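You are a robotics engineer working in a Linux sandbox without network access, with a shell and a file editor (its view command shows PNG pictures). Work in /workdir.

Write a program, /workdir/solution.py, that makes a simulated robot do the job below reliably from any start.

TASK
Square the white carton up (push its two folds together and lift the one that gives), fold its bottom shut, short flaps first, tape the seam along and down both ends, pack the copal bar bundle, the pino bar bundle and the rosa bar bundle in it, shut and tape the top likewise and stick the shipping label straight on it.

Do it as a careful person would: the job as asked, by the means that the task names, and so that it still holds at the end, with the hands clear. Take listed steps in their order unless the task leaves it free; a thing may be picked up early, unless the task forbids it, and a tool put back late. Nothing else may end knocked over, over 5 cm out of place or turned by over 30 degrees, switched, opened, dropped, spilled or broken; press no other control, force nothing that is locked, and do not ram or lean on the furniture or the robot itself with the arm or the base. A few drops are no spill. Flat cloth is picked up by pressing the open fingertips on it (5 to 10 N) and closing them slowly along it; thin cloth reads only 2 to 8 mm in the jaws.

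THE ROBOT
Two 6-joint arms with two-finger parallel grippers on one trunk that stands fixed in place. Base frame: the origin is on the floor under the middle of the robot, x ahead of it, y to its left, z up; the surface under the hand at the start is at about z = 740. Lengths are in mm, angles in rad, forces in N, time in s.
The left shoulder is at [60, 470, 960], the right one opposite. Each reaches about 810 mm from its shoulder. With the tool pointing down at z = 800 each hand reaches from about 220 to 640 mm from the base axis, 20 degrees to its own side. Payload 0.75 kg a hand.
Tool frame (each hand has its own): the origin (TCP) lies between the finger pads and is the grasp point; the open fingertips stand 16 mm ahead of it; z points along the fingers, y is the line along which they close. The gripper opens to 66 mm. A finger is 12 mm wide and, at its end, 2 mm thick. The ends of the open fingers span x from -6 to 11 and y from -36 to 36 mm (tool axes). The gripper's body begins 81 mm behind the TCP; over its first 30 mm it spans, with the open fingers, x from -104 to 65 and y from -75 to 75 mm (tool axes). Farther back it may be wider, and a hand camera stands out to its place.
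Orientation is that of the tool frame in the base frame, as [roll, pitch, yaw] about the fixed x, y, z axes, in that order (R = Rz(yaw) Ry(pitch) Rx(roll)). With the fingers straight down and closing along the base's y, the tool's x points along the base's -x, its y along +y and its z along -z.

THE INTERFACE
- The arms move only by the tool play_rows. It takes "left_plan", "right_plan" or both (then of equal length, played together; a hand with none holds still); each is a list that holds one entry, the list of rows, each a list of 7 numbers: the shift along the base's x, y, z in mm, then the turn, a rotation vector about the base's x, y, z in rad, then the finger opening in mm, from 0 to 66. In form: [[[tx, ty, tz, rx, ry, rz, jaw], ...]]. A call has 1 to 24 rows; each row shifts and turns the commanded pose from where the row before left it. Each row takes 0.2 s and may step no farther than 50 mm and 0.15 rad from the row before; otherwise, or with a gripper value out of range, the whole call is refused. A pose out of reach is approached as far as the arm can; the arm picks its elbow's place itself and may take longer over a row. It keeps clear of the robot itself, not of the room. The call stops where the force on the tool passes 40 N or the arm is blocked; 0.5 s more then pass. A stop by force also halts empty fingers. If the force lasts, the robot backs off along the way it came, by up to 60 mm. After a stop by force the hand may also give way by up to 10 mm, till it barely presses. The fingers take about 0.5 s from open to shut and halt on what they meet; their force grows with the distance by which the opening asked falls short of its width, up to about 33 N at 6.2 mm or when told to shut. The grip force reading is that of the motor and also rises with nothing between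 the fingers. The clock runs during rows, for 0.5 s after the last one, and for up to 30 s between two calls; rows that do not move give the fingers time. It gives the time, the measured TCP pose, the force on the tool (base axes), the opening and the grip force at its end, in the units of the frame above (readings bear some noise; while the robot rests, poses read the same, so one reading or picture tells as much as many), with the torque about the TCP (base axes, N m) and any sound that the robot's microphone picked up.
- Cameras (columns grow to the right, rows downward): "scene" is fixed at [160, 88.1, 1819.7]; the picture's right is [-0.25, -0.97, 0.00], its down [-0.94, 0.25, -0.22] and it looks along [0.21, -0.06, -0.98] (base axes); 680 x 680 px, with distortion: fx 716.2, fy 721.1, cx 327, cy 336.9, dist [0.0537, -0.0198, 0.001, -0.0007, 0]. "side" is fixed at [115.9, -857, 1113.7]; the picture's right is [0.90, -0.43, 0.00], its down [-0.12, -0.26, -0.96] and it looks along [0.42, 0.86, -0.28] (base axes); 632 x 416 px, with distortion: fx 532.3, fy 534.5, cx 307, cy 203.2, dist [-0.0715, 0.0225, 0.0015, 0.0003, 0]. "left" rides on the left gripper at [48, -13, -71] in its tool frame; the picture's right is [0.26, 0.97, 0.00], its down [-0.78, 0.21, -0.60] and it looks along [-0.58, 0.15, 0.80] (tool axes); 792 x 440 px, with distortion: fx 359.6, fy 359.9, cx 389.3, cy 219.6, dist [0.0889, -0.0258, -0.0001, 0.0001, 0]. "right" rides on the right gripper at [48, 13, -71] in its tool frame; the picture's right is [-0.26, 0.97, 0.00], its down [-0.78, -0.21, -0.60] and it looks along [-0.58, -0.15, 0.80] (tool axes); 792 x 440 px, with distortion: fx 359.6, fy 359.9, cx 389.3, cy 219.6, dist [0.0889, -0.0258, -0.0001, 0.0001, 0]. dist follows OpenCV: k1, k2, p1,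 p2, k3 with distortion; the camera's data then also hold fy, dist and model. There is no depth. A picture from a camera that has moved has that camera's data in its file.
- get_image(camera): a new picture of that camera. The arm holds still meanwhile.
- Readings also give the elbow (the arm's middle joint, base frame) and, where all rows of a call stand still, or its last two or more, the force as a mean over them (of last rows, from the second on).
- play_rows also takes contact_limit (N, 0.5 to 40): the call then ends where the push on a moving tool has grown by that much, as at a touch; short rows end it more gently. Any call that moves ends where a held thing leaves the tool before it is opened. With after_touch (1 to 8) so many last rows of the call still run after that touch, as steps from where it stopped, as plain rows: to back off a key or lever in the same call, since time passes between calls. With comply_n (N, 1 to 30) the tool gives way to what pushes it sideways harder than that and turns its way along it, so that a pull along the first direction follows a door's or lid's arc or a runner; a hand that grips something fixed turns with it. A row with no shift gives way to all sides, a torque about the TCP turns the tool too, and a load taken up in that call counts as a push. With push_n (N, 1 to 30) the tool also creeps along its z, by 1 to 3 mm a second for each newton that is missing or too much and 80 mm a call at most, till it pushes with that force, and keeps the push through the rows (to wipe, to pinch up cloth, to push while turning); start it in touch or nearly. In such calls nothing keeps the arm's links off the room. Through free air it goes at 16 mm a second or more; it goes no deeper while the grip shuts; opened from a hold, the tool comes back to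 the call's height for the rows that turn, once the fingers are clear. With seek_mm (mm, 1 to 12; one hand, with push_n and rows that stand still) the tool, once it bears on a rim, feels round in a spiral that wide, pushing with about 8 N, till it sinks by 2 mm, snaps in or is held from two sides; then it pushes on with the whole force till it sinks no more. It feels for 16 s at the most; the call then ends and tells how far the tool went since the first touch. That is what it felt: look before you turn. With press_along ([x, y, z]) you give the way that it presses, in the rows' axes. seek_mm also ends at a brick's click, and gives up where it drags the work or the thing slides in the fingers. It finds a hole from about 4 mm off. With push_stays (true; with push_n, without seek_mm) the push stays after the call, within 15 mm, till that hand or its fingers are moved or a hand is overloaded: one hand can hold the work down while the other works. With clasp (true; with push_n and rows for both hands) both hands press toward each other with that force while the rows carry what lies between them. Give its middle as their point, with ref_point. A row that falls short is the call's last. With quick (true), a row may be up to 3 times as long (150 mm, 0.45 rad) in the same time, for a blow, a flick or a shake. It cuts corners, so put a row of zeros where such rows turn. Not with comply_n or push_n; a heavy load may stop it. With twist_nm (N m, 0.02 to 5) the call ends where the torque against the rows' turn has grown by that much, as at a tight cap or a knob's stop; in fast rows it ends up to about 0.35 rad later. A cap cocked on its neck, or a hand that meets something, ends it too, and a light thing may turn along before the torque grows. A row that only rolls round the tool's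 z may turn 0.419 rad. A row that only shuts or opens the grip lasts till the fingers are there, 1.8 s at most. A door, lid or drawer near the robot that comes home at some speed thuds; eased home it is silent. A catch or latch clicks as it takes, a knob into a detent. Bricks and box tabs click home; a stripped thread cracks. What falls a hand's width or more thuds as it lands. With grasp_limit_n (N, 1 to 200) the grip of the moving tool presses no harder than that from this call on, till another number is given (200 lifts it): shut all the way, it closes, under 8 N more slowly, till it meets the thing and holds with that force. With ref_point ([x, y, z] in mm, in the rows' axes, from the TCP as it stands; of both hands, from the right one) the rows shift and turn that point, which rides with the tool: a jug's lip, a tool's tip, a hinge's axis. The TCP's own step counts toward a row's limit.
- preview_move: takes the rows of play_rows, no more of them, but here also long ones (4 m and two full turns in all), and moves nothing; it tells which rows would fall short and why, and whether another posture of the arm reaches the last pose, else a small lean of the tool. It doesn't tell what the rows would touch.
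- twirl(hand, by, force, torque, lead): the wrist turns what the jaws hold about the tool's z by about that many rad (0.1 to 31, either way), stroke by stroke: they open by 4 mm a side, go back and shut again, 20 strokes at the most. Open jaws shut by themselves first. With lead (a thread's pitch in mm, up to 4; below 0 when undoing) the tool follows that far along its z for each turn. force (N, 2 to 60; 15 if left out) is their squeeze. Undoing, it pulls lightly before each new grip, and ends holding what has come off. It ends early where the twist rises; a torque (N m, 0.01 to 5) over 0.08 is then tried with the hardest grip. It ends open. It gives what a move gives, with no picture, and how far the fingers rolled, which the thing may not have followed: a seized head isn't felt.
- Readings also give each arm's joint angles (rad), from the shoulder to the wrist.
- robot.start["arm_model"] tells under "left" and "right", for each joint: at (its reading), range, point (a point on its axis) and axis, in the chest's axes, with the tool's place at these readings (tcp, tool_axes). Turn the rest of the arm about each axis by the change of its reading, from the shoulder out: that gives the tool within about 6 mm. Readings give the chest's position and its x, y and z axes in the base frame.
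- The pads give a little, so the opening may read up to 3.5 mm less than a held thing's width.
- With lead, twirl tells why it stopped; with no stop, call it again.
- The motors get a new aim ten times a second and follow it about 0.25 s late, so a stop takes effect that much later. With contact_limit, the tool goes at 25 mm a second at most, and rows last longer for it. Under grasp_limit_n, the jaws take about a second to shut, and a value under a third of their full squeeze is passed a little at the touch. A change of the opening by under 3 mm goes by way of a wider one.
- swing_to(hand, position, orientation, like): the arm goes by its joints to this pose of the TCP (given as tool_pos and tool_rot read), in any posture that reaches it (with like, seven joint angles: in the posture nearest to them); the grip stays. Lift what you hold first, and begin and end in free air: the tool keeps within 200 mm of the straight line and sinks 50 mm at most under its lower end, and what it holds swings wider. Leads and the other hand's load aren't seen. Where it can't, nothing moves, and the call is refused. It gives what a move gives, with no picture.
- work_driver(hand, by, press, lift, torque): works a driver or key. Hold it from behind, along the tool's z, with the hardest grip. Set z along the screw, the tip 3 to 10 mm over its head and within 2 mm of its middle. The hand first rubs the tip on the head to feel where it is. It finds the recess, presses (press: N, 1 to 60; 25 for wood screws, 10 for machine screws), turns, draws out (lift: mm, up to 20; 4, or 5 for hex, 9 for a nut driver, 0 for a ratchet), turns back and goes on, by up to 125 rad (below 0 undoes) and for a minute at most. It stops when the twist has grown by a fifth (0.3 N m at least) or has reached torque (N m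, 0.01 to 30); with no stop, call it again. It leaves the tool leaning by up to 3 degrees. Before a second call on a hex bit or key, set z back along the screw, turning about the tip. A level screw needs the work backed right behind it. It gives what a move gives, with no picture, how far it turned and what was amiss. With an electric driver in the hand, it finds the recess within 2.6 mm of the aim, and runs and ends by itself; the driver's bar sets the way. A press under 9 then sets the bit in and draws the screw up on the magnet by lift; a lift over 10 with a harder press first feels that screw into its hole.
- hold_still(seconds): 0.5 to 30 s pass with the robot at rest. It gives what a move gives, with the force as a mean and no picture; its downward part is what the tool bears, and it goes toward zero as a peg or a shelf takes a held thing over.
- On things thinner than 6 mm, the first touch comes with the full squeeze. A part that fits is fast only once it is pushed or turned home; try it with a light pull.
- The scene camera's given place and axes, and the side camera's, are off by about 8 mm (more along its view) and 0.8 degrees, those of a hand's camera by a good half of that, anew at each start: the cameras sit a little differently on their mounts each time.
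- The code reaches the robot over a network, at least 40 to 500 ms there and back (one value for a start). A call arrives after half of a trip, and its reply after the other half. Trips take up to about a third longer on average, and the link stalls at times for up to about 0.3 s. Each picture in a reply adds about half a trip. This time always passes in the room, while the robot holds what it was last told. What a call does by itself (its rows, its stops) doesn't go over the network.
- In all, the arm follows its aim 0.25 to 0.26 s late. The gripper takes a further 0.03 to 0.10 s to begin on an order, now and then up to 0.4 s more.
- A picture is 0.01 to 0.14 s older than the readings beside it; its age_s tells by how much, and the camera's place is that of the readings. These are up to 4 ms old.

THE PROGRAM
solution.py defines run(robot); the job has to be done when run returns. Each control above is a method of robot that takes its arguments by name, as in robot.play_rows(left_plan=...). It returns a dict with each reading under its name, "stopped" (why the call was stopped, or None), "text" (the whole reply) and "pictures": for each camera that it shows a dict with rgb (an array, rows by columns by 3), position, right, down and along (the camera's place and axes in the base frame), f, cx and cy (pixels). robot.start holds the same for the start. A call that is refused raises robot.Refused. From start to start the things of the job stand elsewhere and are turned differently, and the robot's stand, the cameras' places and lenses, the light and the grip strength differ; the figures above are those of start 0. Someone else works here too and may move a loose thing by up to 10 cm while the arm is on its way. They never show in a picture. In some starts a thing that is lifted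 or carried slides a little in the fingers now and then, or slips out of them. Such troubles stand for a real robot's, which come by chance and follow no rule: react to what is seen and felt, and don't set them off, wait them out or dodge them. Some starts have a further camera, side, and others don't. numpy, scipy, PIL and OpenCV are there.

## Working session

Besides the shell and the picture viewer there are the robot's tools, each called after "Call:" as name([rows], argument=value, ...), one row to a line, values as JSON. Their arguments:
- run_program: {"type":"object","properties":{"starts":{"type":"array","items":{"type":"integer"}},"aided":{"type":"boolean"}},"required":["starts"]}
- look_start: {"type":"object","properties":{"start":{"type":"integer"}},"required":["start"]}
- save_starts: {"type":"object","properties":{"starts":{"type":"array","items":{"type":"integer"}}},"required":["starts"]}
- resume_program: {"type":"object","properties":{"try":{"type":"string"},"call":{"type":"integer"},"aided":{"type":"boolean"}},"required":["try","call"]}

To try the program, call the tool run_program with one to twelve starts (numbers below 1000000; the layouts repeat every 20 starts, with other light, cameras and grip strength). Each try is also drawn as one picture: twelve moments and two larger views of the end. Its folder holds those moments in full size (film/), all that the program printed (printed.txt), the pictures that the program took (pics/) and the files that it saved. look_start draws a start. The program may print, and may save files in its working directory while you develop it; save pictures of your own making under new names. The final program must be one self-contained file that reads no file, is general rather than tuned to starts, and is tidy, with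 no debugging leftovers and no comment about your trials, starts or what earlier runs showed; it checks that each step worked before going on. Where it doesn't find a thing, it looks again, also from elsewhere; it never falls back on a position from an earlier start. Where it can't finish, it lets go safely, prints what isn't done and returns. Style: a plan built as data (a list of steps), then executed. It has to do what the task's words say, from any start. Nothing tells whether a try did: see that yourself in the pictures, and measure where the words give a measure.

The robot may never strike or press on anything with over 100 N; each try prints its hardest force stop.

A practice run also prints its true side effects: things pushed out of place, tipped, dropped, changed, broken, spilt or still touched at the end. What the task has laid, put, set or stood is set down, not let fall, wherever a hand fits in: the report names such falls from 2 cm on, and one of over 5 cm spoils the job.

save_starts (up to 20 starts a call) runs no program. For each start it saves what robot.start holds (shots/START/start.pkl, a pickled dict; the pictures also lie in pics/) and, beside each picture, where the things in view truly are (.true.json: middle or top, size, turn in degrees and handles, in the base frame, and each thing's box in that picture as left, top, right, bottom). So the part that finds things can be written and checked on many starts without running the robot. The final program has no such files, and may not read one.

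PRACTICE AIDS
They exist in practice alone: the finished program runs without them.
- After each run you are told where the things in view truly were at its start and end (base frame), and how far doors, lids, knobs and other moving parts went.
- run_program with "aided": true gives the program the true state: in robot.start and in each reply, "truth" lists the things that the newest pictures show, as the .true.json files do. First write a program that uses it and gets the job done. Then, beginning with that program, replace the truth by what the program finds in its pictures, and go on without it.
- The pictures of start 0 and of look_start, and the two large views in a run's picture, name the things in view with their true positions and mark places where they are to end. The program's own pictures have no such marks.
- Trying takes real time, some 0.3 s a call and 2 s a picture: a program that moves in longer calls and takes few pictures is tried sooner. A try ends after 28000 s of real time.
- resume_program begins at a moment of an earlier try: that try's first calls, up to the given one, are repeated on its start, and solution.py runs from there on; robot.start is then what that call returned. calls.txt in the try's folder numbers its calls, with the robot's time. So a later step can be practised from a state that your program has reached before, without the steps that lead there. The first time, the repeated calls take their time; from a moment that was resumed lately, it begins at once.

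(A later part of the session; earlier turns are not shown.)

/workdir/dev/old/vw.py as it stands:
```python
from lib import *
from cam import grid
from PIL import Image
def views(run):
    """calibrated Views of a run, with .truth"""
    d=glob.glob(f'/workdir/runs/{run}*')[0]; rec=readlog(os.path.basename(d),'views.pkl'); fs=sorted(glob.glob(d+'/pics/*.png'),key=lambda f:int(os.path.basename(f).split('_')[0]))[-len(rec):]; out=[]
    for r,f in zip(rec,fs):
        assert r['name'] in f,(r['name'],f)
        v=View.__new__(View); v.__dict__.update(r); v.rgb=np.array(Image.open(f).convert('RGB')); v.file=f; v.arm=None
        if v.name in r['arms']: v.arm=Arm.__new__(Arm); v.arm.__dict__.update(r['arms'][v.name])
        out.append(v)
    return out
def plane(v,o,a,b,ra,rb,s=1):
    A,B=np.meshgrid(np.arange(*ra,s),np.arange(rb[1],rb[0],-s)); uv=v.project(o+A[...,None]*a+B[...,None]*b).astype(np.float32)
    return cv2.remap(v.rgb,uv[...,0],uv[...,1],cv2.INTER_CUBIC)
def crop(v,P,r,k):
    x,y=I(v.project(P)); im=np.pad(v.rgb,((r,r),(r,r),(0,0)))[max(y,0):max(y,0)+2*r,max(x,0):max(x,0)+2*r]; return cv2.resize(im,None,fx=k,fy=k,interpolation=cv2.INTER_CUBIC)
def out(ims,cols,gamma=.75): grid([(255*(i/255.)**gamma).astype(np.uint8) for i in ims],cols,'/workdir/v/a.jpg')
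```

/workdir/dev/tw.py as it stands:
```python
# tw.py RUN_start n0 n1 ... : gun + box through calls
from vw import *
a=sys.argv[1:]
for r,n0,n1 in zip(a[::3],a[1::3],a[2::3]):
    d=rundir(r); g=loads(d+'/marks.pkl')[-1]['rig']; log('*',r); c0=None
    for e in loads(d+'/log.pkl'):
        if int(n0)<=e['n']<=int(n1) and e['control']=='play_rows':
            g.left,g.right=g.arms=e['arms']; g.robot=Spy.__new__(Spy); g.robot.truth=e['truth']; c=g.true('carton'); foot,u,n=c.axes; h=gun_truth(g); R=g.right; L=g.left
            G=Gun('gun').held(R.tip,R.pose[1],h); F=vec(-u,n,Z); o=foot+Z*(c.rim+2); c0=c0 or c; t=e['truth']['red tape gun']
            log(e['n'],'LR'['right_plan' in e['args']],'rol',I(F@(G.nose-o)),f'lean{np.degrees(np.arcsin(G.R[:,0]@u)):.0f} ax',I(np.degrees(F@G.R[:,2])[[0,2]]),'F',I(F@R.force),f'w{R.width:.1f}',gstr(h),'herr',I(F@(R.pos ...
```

```bash
cd /workdir/dev && export OMP_NUM_THREADS=1; cut -c1-200 ../runs/073_start51/out.txt | tail -30; python3 tw.py 073_51 200 250 | cut -c1-220
```

```text
=11 take_gun #189 340s [368 -155 -46] k-90 z114 o87 f[90 92 90 90]
see gun #195 [337 -539 5] s[7,7] moved[0 2 -1] err[-1 2 0 -1]
=12 tape_seam #201 367s [368 -154 -46] k-90 z114 o87 f[90 92 90 90]
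grip gun #222 meant[44 0 -16]/51.0/0.0/t0 seen[44 -1 -18]/49.2/-0.2/t0 true[45 -2 -16]/50.0/-0.7/t-0 s[6] w21.8 roller err[1 -3 5]
heard #229 {'rip': 1}
heard #231 {'rip': 1}
heard #233 {'rip': 1}
heard #240 {'rip': 1}
heard #241 {'rip': 1}
heard #242 {'rip': 1}
heard #249 {'rip': 1}
heard #250 {'rip': 1}
heard #251 {'rip': 1}
heard #252 {'rip': 1}
heard #253 {'rip': 1}
heard #254 {'rip': 1}
heard #259 {'rip': 1}
heard #260 {'rip': 1}
heard #261 {'rip': 1}
heard #269 {'snap': 1}
=13 return_gun #272 452s [368 -153 -45] k-90 z114 o87 f[90 92 90 90]
see gun #280 [334 -541 5] s[8] moved[-4 0 -1] err[-1 3 0 -1]
=14 check_tape #280 471s
see carton #288 [368 -152 -46] k-90 z115 o87 f[90 90 90 90] s[8] moved[-1 2 0] err[0 1 1 0 0 -1 -2 -1 0]
!! The carton is packed,taped and labelled.
END [368 -153 -45] k-90 z114 o87 f[90 92 90 90] low [1 0 0 0] copal[-174 302 0]/60/0 pino[-333 290 0]/70/0 rosa[-279 239 0]/70/0 label[-23 233 75]/41/0
END #291 498s real 231 cpu 4
* 073_51
200 R rol [-437 -120 -79] lean24 ax [-26 37] F [-1 0 -7] w21.8 [44 1 -21]/49.8/-0.7/t-2 herr [0 0 2] [0 0 0] box [0 0] 0 o87 L [34 -12 7] [-3 -1 9]
201 R rol [-391 -174 -19] lean23 ax [-26 37] F [-3 3 -2] w21.8 [43 2 -20]/49.7/-0.8/t-1 herr [1 -1 -3] [0 0 0] box [0 0] 0 o87 L [34 -12 7] [-2 -1 9]
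202 R rol [-369 -120 -4] lean16 ax [-15 39] F [3 -2 -6] w21.8 [43 3 -19]/49.7/-0.5/t-2 herr [-112 -245 -97] [19 -54 145] box [0 0] 0 o87 L [34 -12 7] [-2 -1 9]
203 R rol [-339 -79 11] lean7 ax [-5 41] F [2 -2 -6] w21.8 [44 3 -19]/49.9/-0.5/t-0 herr [-111 -227 -88] [15 -63 158] box [0 0] 0 o87 L [34 -12 7] [-2 -2 9]
204 R rol [-303 -46 22] lean-2 ax [7 41] F [3 -3 -5] w21.8 [45 3 -18]/50.3/-0.9/t1 herr [-109 -207 -81] [-10 68 -160] box [0 0] 0 o87 L [34 -12 7] [-2 0 8]
205 R rol [-264 -20 34] lean-11 ax [20 41] F [3 -3 -7] w21.8 [45 3 -17]/50.1/-1.1/t-1 herr [-105 -187 -74] [-5 65 -145] box [0 0] 0 o87 L [34 -12 7] [-3 -1 8]
206 R rol [-231 -5 42] lean-18 ax [30 40] F [2 -2 -4] w21.8 [46 2 -16]/50.3/-0.5/t1 herr [-102 -168 -67] [-2 62 -130] box [0 0] 0 o87 L [34 -12 7] [-2 -2 8]
207 R rol [-189 3 52] lean-26 ax [40 38] F [2 -2 -6] w21.8 [46 3 -16]/49.2/-0.9/t-3 herr [-96 -148 -60] [1 58 -116] box [0 0] 0 o87 L [34 -12 7] [-3 -1 9]
208 R rol [-165 2 50] lean-30 ax [45 35] F [2 -2 -4] w21.8 [46 2 -15]/50.1/-0.7/t1 herr [-90 -130 -53] [3 52 -102] box [0 0] 0 o87 L [34 -12 7] [-1 -1 9]
209 R rol [-138 -1 51] lean-33 ax [48 31] F [1 -2 -6] w21.8 [46 1 -14]/49.8/-0.3/t0 herr [-80 -110 -47] [4 47 -87] box [0 0] 0 o87 L [34 -12 7] [-2 -1 8]
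210 R rol [-122 -10 48] lean-32 ax [48 26] F [0 -2 -7] w21.8 [47 0 -14]/50.1/-0.6/t-1 herr [-72 -91 -39] [5 41 -73] box [0 0] 0 o87 L [34 -12 7] [-2 0 9]
211 R rol [-111 -20 45] lean-30 ax [43 21] F [2 -2 -5] w21.8 [46 0 -15]/49.3/-0.8/t-2 herr [-62 -74 -32] [5 35 -60] box [0 0] 0 o87 L [34 -12 7] [-2 -1 8]
212 R rol [-111 -26 38] lean-24 ax [38 16] F [1 -2 -6] w21.8 [45 -1 -15]/49.8/-1.0/t0 herr [-50 -58 -24] [5 28 -46] box [0 0] 0 o87 L [34 -12 7] [-2 -1 9]
213 R rol [-117 -29 33] lean-17 ax [30 11] F [1 -2 -5] w21.8 [46 -1 -15]/49.3/-0.8/t-0 herr [-38 -41 -18] [4 21 -33] box [0 0] 0 o87 L [34 -12 7] [-3 -1 9]
214 R rol [-127 -23 30] lean-9 ax [21 6] F [1 -4 -6] w21.8 [46 -2 -16]/50.1/-1.0/t1 herr [-24 -25 -11] [3 14 -21] box [0 0] 0 o87 L [34 -12 7] [-2 -1 9]
215 R rol [-140 -16 30] lean-0 ax [6 3] F [1 -4 -4] w21.8 [45 -1 -16]/49.6/-0.7/t-3 herr [-9 -9 -4] [1 6 -8] box [0 0] 0 o87 L [34 -12 7] [-1 -1 8]
216 R rol [-150 -3 31] lean5 ax [0 1] F [2 -3 -6] w21.8 [45 -1 -16]/50.2/-0.8/t-0 herr [2 1 0] [0 0 0] box [0 0] 0 o87 L [34 -12 7] [-2 -1 8]
217 L rol [-149 -2 31] lean5 ax [1 1] F [1 -2 -6] w21.8 [44 -2 -16]/49.9/-0.3/t1 herr [3 2 1] [0 0 0] box [0 1] -0 o87 L [34 -12 7] [-5 -1 12]
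223 R rol [-147 -2 17] lean-5 ax [-2 0] F [3 -3 -7] w21.8 [45 -1 -17]/49.3/0.0/t-2 herr [124 0 170] [0 -49 0] box [0 1] 0 o87 L [34 -12 7] [-4 -2 12]
224 R rol [-147 -2 -3] lean-19 ax [-1 0] F [3 -3 -6] w21.8 [45 -2 -16]/49.2/-0.4/t-1 herr [77 0 132] [0 -35 0] box [0 1] 0 o87 L [34 -12 7] [-4 -1 10]
225 R rol [-145 4 -23] lean-33 ax [1 0] F [4 -4 -5] w21.8 [47 -3 -15]/49.8/-0.7/t1 herr [39 2 82] [0 -20 0] box [0 1] 0 o87 L [34 -12 7] [-4 0 12]
226 R rol [-142 0 -40] lean-49 ax [0 0] F [4 -4 -5] w21.8 [47 -2 -15]/48.6/-0.4/t-0 herr [7 1 22] [0 -5 0] box [0 1] 0 o87 L [34 -11 7] [-4 -1 11]
227 R rol [-143 2 -48] lean-53 ax [0 0] F [6 -2 -4] w21.8 [48 -2 -15]/49.2/-1.1/t0 herr [-2 1 1] [0 0 0] box [0 1] 0 o87 L [34 -11 7] [-3 -1 11]
228 R rol [-123 3 -43] lean-54 ax [0 0] F [-5 4 -5] w21.8 [47 -2 -16]/49.1/-0.6/t1 herr [15 5 19] [0 -15 1] box [0 1] 0 o87 L [34 -11 7] [-4 -1 12]
229 R rol [-122 1 -52] lean-53 ax [-1 -1] F [0 -2 -4] w22.2 [47 -2 -15]/48.6/-3.0/t-1 herr [16 4 12] [-1 -13 1] box [1 1] 0 o87 L [34 -11 7] [-1 0 14] ~
230 R rol [-122 1 -47] lean-58 ax [-1 0] F [2 -3 -4] w22.6 [46 -2 -15]/48.5/-4.9/t1 herr [8 2 1] [-1 -6 1] box [1 1] 0 o87 L [34 -11 7] [-2 -1 12]
231 R rol [-122 1 -34] lean-62 ax [-1 0] F [1 -4 -4] w22.6 [46 -2 -15]/48.3/-4.8/t1 herr [4 2 1] [-1 -2 0] box [1 1] -0 o87 L [34 -11 7] [-1 0 12] ~
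232 R rol [-123 -2 -29] lean-64 ax [-1 -1] F [1 -3 -4] w22.6 [47 -2 -16]/48.2/-4.7/t-0 herr [2 2 1] [-1 -1 1] box [1 1] 0 o87 L [34 -12 7] [-1 -1 12]
233 R rol [-123 1 -8] lean-63 ax [-1 -1] F [-3 -1 -6] w22.6 [47 -2 -15]/48.5/-4.5/t0 herr [-190 1 -150] [-1 56 1] box [1 1] 0 o87 L [34 -12 7] [-3 0 11] ~
234 R rol [-120 1 5] lean-64 ax [-1 -1] F [0 0 -5] w22.6 [47 -2 -16]/48.4/-4.8/t-0 herr [-188 3 -137] [-1 56 1] box [1 1] 0 o87 L [34 -11 7] [-3 -1 11]
235 R rol [-119 0 14] lean-55 ax [-1 -1] F [-4 4 -4] w22.6 [46 -2 -16]/48.4/-4.6/t-0 herr [-177 2 -101] [-1 48 2] box [1 1] 0 o87 L [34 -11 7] [-3 -1 11]
236 R rol [-120 3 19] lean-43 ax [0 -1] F [-4 4 -2] w22.6 [46 -2 -16]/49.4/-4.6/t0 herr [-154 1 -58] [-1 35 1] box [1 1] 0 o87 L [34 -11 7] [-3 -1 12]
237 R rol [-110 4 26] lean-34 ax [0 -1] F [-4 3 -4] w22.1 [45 -2 -16]/49.4/-1.9/t0 herr [-123 1 -26] [-1 23 1] box [1 1] 0 o87 L [34 -11 7] [-4 -1 10]
238 R rol [-101 -1 23] lean-23 ax [-1 0] F [-3 3 -3] w21.9 [44 -2 -16]/48.8/-1.4/t-1 herr [-85 0 -6] [0 13 0] box [1 1] 0 o87 L [34 -11 7] [-4 -1 11]
239 R rol [-96 4 12] lean-16 ax [4 1] F [-3 4 -3] w21.8 [44 -3 -16]/50.1/-1.3/t3 herr [-59 0 -4] [1 6 0] box [1 1] 0 o87 L [34 -11 7] [-4 -1 11]
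240 R rol [-92 -4 12] lean-16 ax [-2 0] F [-4 2 3] w21.8 [43 -1 -17]/48.6/0.1/t-3 herr [-53 -1 -3] [0 4 -1] box [1 1] 0 o87 L [34 -11 7] [-4 -2 11] ~
241 R rol [-69 0 12] lean-15 ax [0 0] F [-3 4 3] w21.8 [44 -2 -17]/49.0/0.3/t-1 herr [-26 0 -1] [0 2 -1] box [1 1] 0 o87 L [34 -11 6] [-3 -1 11] ~
242 R rol [-45 -3 12] lean-13 ax [-1 0] F [-3 4 4] w21.8 [43 -1 -17]/49.0/0.2/t-2 herr [2 1 1] [0 1 0] box [1 1] 0 o87 L [34 -11 6] [-3 -2 11] ~
243 R rol [-46 0 11] lean-13 ax [0 0] F [-2 4 2] w21.8 [43 -2 -17]/49.5/-0.2/t-0 herr [2 1 1] [0 1 0] box [1 1] 0 o87 L [34 -11 6] [-3 0 11]
244 L rol [-45 -3 12] lean-13 ax [-1 0] F [-2 3 2] w21.8 [43 -1 -18]/49.0/0.1/t-2 herr [2 1 1] [0 1 0] box [2 1] 0 o87 L [30 -15 37] [0 0 -1]
245 L rol [-45 -3 12] lean-13 ax [-1 0] F [-2 3 2] w21.8 [44 -1 -18]/49.0/0.1/t-2 herr [3 1 0] [0 1 0] box [1 1] 0 o87 L [24 17 33] [5 2 0]
246 L rol [-45 -3 12] lean-13 ax [-1 0] F [-1 3 3] w21.8 [44 -1 -18]/49.0/0.1/t-2 herr [3 0 0] [0 1 0] box [1 1] 0 o87 L [18 44 32] [6 1 0]
247 L rol [-45 -3 12] lean-13 ax [-1 0] F [-2 2 2] w21.8 [44 -1 -18]/49.0/0.1/t-2 herr [3 0 0] [0 1 0] box [2 1] 0 o87 L [16 55 8] [-2 0 2]
248 L rol [-46 -1 11] lean-13 ax [0 0] F [-2 2 1] w21.8 [44 -2 -17]/49.6/-0.2/t-0 herr [3 0 0] [0 1 0] box [1 1] 0 o87 L [17 54 8] [0 0 16]
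249 R rol [-18 -2 12] lean-13 ax [-1 0] F [-2 4 4] w21.8 [43 -1 -18]/48.8/0.3/t-2 herr [-387 -2 131] [-1 81 -1] box [2 1] 0 o87 L [17 54 8] [-1 1 19] ~
250 R rol [8 -2 12] lean-13 ax [-1 0] F [-1 3 4] w21.8 [43 -1 -18]/48.7/0.4/t-2 herr [-361 -1 131] [-1 81 -1] box [2 1] 0 o87 L [17 54 8] [0 0 19] ~
```

```bash
cd /workdir/dev && export OMP_NUM_THREADS=1; ./mk.py dev; cat harness.py; (python3 dry.py > o/dry.txt 2>&1 &) ; ls o | head
```

```text
23 08:32


# ================================================================ DEV HARNESS
import os, pickle, time, builtins, glob, traceback, io
from scipy.optimize import least_squares
np.set_printoptions(suppress=True,precision=1,linewidth=220)
T0=time.time(); REAL=os.getcwd().startswith('/workdir/runs'); cv2.setNumThreads(1)
def log(*a):
    s=' '.join(' '.join(map(str,a)).split()).replace('[ ','[').replace(', ',',')
    if REAL:
        with open('out.txt','a') as f: builtins.print(s,file=f)
    else: builtins.print(s,flush=True)
print=lambda *a:log('!!',*a)
I=lambda v:np.round(v).astype(int)
class Pk(pickle.Pickler):
    def persistent_id(s,o):
        if isinstance(o,type) and o.__module__==Rig.__module__ and globals().get(o.__name__) is o: return o.__name__
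class Un(pickle.Unpickler):
    def persistent_load(s,k): return globals()[k]
def dump(o,f,mode='ab'):
    if REAL or mode=='wb':
        with open(f,mode) as f: Pk(f).dump(o)
def loads(f):
    out=[]
    with open(f,'rb') as f:
        while True:
            try: out.append(Un(f).load())
            except (EOFError,pickle.UnpicklingError): return out
View.__getstate__=lambda s:{k:v for k,v in vars(s).items() if k not in('rgb','image','paints','arm_depth')}
class Spy:
    def __init__(s,robot): s.r=robot; s.start=robot.start; s.Refused=robot.Refused; s.n=0; s.pics=0; s.truth={}; s.time=0; s.note(s.start)
    def note(s,r):
        s.time=r.get('time',s.time)
        for t in r.get('truth',[]): s.truth[t['name'].replace('white carton ','')]=dict(t,n=s.n)
    def __getattr__(s,k):
        def f(**a):
            r=getattr(s.r,k)(**a); s.n+=1; s.note(r); s.reply=r; return r
        return f
NAMES=dict(gun='red tape gun',feeder='label feeder',leaflet='leaflet',label='shipping label',**{n:n+' bar bundle' for n in BUNDLES})
def true_carton(T,fresh=0):
    n=max(t['n'] for k,t in T.items() if 'wall' in k or 'flap' in k); F={k:t for k,t in T.items() if t['n']>=n-fresh}; c=Carton('carton')
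    c.opened=max((T[k] for k in('left wall','right wall') if k in T),key=lambda t:t['n'])['now']
    c.flaps=vec([[T.get(f'{s} {e} flap',{}).get('now',0) for s in('front','right','back','left')] for e in('bottom','top')])
    names=['white carton','right wall','back wall','left wall']+[f'{s} {e} flap' for e in('bottom','top') for s in('front','right','back','left')]
    m,p=map(vec,zip(*[(b.p,F[k]['centre']) for k,b in zip(names,c.parts) if k in F])); c.R=Rotation.align_vectors(p-p.mean(0),m-m.mean(0))[0].as_matrix(); c.p=p.mean(0)-c.R@m.mean(0); return c
def true_thing(T,name,shift=None):
    if 'white carton' not in T: return None
    if name=='carton': th=true_carton(T)
    else:
        t=T.get(NAMES[name])
        if not t: return None
        th=dict(gun=Gun,feeder=Feeder,leaflet=Leaflet,label=Label).get(name,Bundle)(name)
        th=th.placed(*(t['handles'][0] if name=='gun' else t['centre'])[:2],t['yaw']+90*(name!='gun')); th.tilt=t['tilt']
        if name in BUNDLES or name=='label': th.p[2]=t['centre'][2]-12.5*(name!='label')
    if shift: th=changed(th,p=shift[1]@th.p+shift[0],R=shift[1]@th.R)
    return th
def cstr(c): return f"{I(c.place)} k{np.degrees(np.arcsin(np.clip(c.R[2,1],-1,1))):.0f} z{c.p[2]-740:.0f} o{c.opened:.0f} f{I(c.folds)}" if c.opened>8 else str(I(c.place))
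def error_of(a,t):
    e=np.r_[(a.foot-t.foot)[:2],a.p[2]-t.p[2],wrap(a.yaw-t.yaw,180)]
    return np.r_[e,a.opened-t.opened,a.folds-t.folds] if a.name=='carton' and t.opened>8 else e
def gun_truth(g):
    t=g.robot.truth.get('red tape gun')
    if not t or not g.shift: return
    R=g.right; Q=R.pose[1]; h,c=[(g.shift[1]@vec(x)+g.shift[0]-R.tip)@Q for x in(t['handles'][0],t['centre'])]
    def rot(x): return turn(X,x[2])@level(x[1])@leaning(X,x[0],Z)
    def res(x):
        G=rot(x); return np.r_[57*(unit(G@(c-h))-unit(vec(94.3,16,0))),np.degrees(np.arccos((Q@G.T)[2,2]))-t['tilt'],x[2]/12]
    G=rot(least_squares(res,[47,0,0]).x); return vec(94.3,16,2)-G@c,G
def gstr(h):
    if not h: return '-'
    G=h[1]; return f'{I(h[0])}/{np.degrees(np.arcsin(G[0,2])):.1f}/{np.degrees(np.arcsin(G[0,1])):.1f}/t{np.degrees(np.arcsin(G[2,1])):.0f}'
class DevRig(Rig):
    shift=None; heard=""
    def __getstate__(s): return {k:v for k,v in vars(s).items() if k not in('robot','album')}
    def __copy__(s): o=object.__new__(type(s)); vars(o).update(vars(s)); return o
    def true(s,name): return true_thing(s.robot.truth,name,s.shift)
    def call(s,control,**a):
        n=s.robot.n
        try: Rig.call(s,control,**a)
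        finally:
            if s.robot.n>n and REAL:
                r=s.robot.reply; h=str(r.get('heard') or '')
                if h: log('  heard',f'#{s.robot.n}',{k:h.count(k) for k in('rip','snap','thud','click','crack') if k in h} or h)
                if r['stopped']: s.say(control)
                for k in r:
                    if 'out of reach' in k: s.say(control); log('#0',k,r[k])
                dump(dict(n=s.robot.n,time=r['time'],control=control,args=a,truth=s.robot.truth,arms=s.arms,heard=h,text=r['text'] if r['stopped'] else '',torque=[r[x.name+'_ft_torque'] for x in s.arms]),'log.pkl')
    def look(s,c):
        v=Rig.look(s,c); v.n=s.robot.n; dump(dict(view=v,truth=s.robot.truth,things=s.things,shift=s.shift),'views.pkl'); return v
    def feel_down(s,*a):
        h=Rig.feel_down(s,*a)
        if REAL: log('  floors',{a.name[0]:round(float(v),1) for a,v in h.items()})
        return h
    def say(s,tag,*x):
        log(f"#{s.robot.n} {tag}",*[f"| {a.name[0]} {I(a.tip)} F{I(a.force)} w{a.width:.0f}" for a in s.arms],*x)
_locate,_grip_on,_attempt,_choose,_support=locate,grip_on,attempt,choose,support; SUP=[]
def support(*a,**k):
    r=_support(*a,**k); SUP.append(int(10*r)); return r
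def locate(g,name,views=None,free=None):
    old=g.things[name]; SUP.clear()
    try: out=_locate(g,name,views,free)
    except Trouble:
        t=g.true(name); log(f'  LOST {name} #{g.robot.n}',SUP[:12],t and (cstr(t) if name=='carton' else (I(t.p),round(t.yaw),t.tilt)))
        if not(HELP and t): raise
        g.note(changed(old,**vars(t))); return g.glance(*g.arms)
    a,t=g.things[name],g.true(name); s=f'  see {name} #{g.robot.n} {cstr(a) if name=="carton" else I(a.place)} s{SUP[:5]} moved{I(error_of(a,old)[[0,1,3]])}'
    if t:
        e=error_of(a,t); bad=np.abs(e[:4]).max()>6 or np.abs(e).max()>9; s+=f' err{I(e)}'+' BAD'*int(bad)
        if bad and HELP: g.note(changed(a,**vars(t)))
    log(s); return out
def grip_on(g,arm,name,grip,*a):
    SUP.clear(); r=_grip_on(g,arm,name,grip,*a); t=None
    if name=='gun': t=gun_truth(g)
    elif g.true(name): t=changed(g.things[name].held(arm.tip,arm.pose[1],grip),p=g.true(name).p).grip(arm.tip,arm.pose[1])
    s=f'  grip {name} #{g.robot.n} meant{gstr(grip)} seen{gstr(r)} true{gstr(t)} s{SUP} w{arm.width}'
    if name=='label' and t: s=f"  grip label #{g.robot.n} s{SUP} seen{r and (I(r[0]),round(-yaw_of(r[1][:,2]),1))} true{I(t[0])} {wrap(g.true(name).yaw-yaw_of(arm.pose[1][:,2])):.1f}"
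    if name=='gun' and t:
        e=(Gun.roller-r[0])@r[1]@t[1].T-(Gun.roller-t[0]) if r else vec(99,0,0); s+=f' roller err{I(e)}'
        if HELP and norm(e)>8: r=t; s+=' BAD'
    log(s); return r
def why(f):
    global margins
    W=[]; old=margins
    def spy(ways,blocks=(),touched=(),cargo=None):
        names=[a.name[0]+k for a in ways for k in('.reach','.jump')]+[f'{a.name[0]}.{k}' for a in ways for k in['bench','stand','footL','footR']+[f'b{I(b.p)}' for b in blocks]+[f't{I(b.p)}' for b in touched]]+['arms']
        for k,m in zip(names,old(ways,blocks,touched,cargo)):
            i=np.unravel_index(m.argmin(),m.shape); x=''
            if 'reach' in k:
                a=[a for a in ways if a.name[0]==k[0]][0]; p,R,_=poses(a,ways[a],999); q=a.ik(p[i[0]],R[i[0]])-a.offsets; j=np.minimum(q-JOINT_MIN,JOINT_MAX-q); x=f'q{j.argmin()+1}={q[j.argmin()]:.1f}' if abs(300*j.min()-m.min())<.01 else ''
            W.append((m.min(),f'{k}{[int(j) for j in i]}{x}')); yield m
    margins=spy
    try: m=f()
    finally: margins=old
    return f'm{m:.0f} '+(min(W)[1] if min(W)[0]<=m else 'thing')*int(m<10)
def variant(s,rig,*a):
    o,m=best(s.margin(rig,*a),s.options)
    if m<TALK: log('  plan',s.purpose,o,why(lambda:least(s.rooms(rig,*a,*o),-np.inf)))
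    if m<-3 and REAL: raise Trouble('there is no room to '+s.purpose)
    return o
Motion.variant=variant; TALK=4; SPLIT={}
def choose(what,margin,options):
    t=time.time(); o,m=best(margin,options)
    if what=='move the hands':
        if m<TALK: log('  travel',[getattr(x,'name',x) for x in o],why(lambda:margin(o,0)),[f.name for f in traceback.extract_stack()[-5:-3]])
    else: log('  choose',what.split()[0],o if o is None else I(o),f'm{m:.0f} {time.time()-t:.0f}s')
    if m<-3 and REAL or o is None: raise Trouble('there is no room to '+what)
    return o
_bp=Station.best_place
def bp(s,*a):
    t=time.time(); o,m=_bp(s,*a); log('  choose work',o if o is None else I(o),f'm{m:.0f} {time.time()-t:.0f}s'); return o,m
Station.best_place=bp
def attempt(g,title,action,*args):
    i=next((i for i,s in enumerate(PLAN) if s.title==title),None); sp=g.robot
    if i is not None and REAL:
        dump(dict(i=i,n=sp.n,time=sp.time,truth=sp.truth,rig=g),'marks.pkl'); t=g.true('carton')
        log(f'={i} {action.__name__} #{sp.n} {sp.time:.0f}s',cstr(t) if t and cstr(t)!=getattr(g,'said','') else ''); g.said=t and cstr(t)
    global CALL_ROWS; CALL_ROWS=SPLIT.get(i,24)
    ok=_attempt(g,title,action,*args)
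    if action is survey and ok and g.true('carton'):
        a,b=map(vec,zip(*[(t.foot,g.true(k).foot) for k,t in g.things.items() if g.true(k) and norm(t.foot-g.true(k).foot)<25])); A,B=a-a.mean(0),b-b.mean(0)
        R=about_z(np.cross(B,A)[:,2].sum()/(B*B).sum()); g.shift=a.mean(0)-R@b.mean(0),R
        log('  survey',f'z{g.origin[2]:.1f} front {g.bench_front}',*[f'{k}{I(e)}' for k,t in g.things.items() if g.true(k) and np.abs(e:=error_of(t,g.true(k))).max()>2.5],'' if 'leaflet' in g.things else 'NO LEAFLET')
    return ok
def report(g):
    c=g.true('carton')
    if c:
        o,u,n=c.axes; log('END',cstr(c),'low',I(c.flaps[1-c.upper]),*[f'{k}{I((t.p-o)@frame(Z,u))}/{wrap(t.yaw-c.yaw,180):.0f}/{t.tilt}' for k in(*BUNDLES,'label') if (t:=g.true(k))])
    log(f'END #{g.robot.n} {g.robot.time:.0f}s real {time.time()-T0:.0f} cpu {time.process_time():.0f}')
def run(robot):
    sp=Spy(robot); g=DevRig(sp); i=0
    if sp.time>2:
        ms=[m for r,n in RESUME for m in loads(f'/workdir/runs/{r}/marks.pkl') if m['n']==n]
        m=min(ms,key=lambda m:sum(norm(a.read-b.read) for a,b in zip(m['rig'].arms,g.arms))+abs(m['time']-sp.time)/100)
        g=m['rig']; g.robot=sp; sp.n=m['n']; sp.truth=m['truth'] if sp.truth else {}; i=m['i']
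    try: execute(g,i)
    except Exception as e: log('EXC',repr(e),[f'{f.name}:{f.line[:70]}' for f in traceback.extract_tb(e.__traceback__)[-4:]])
    report(g)
obash: o/dry.txt: Not a directory
```

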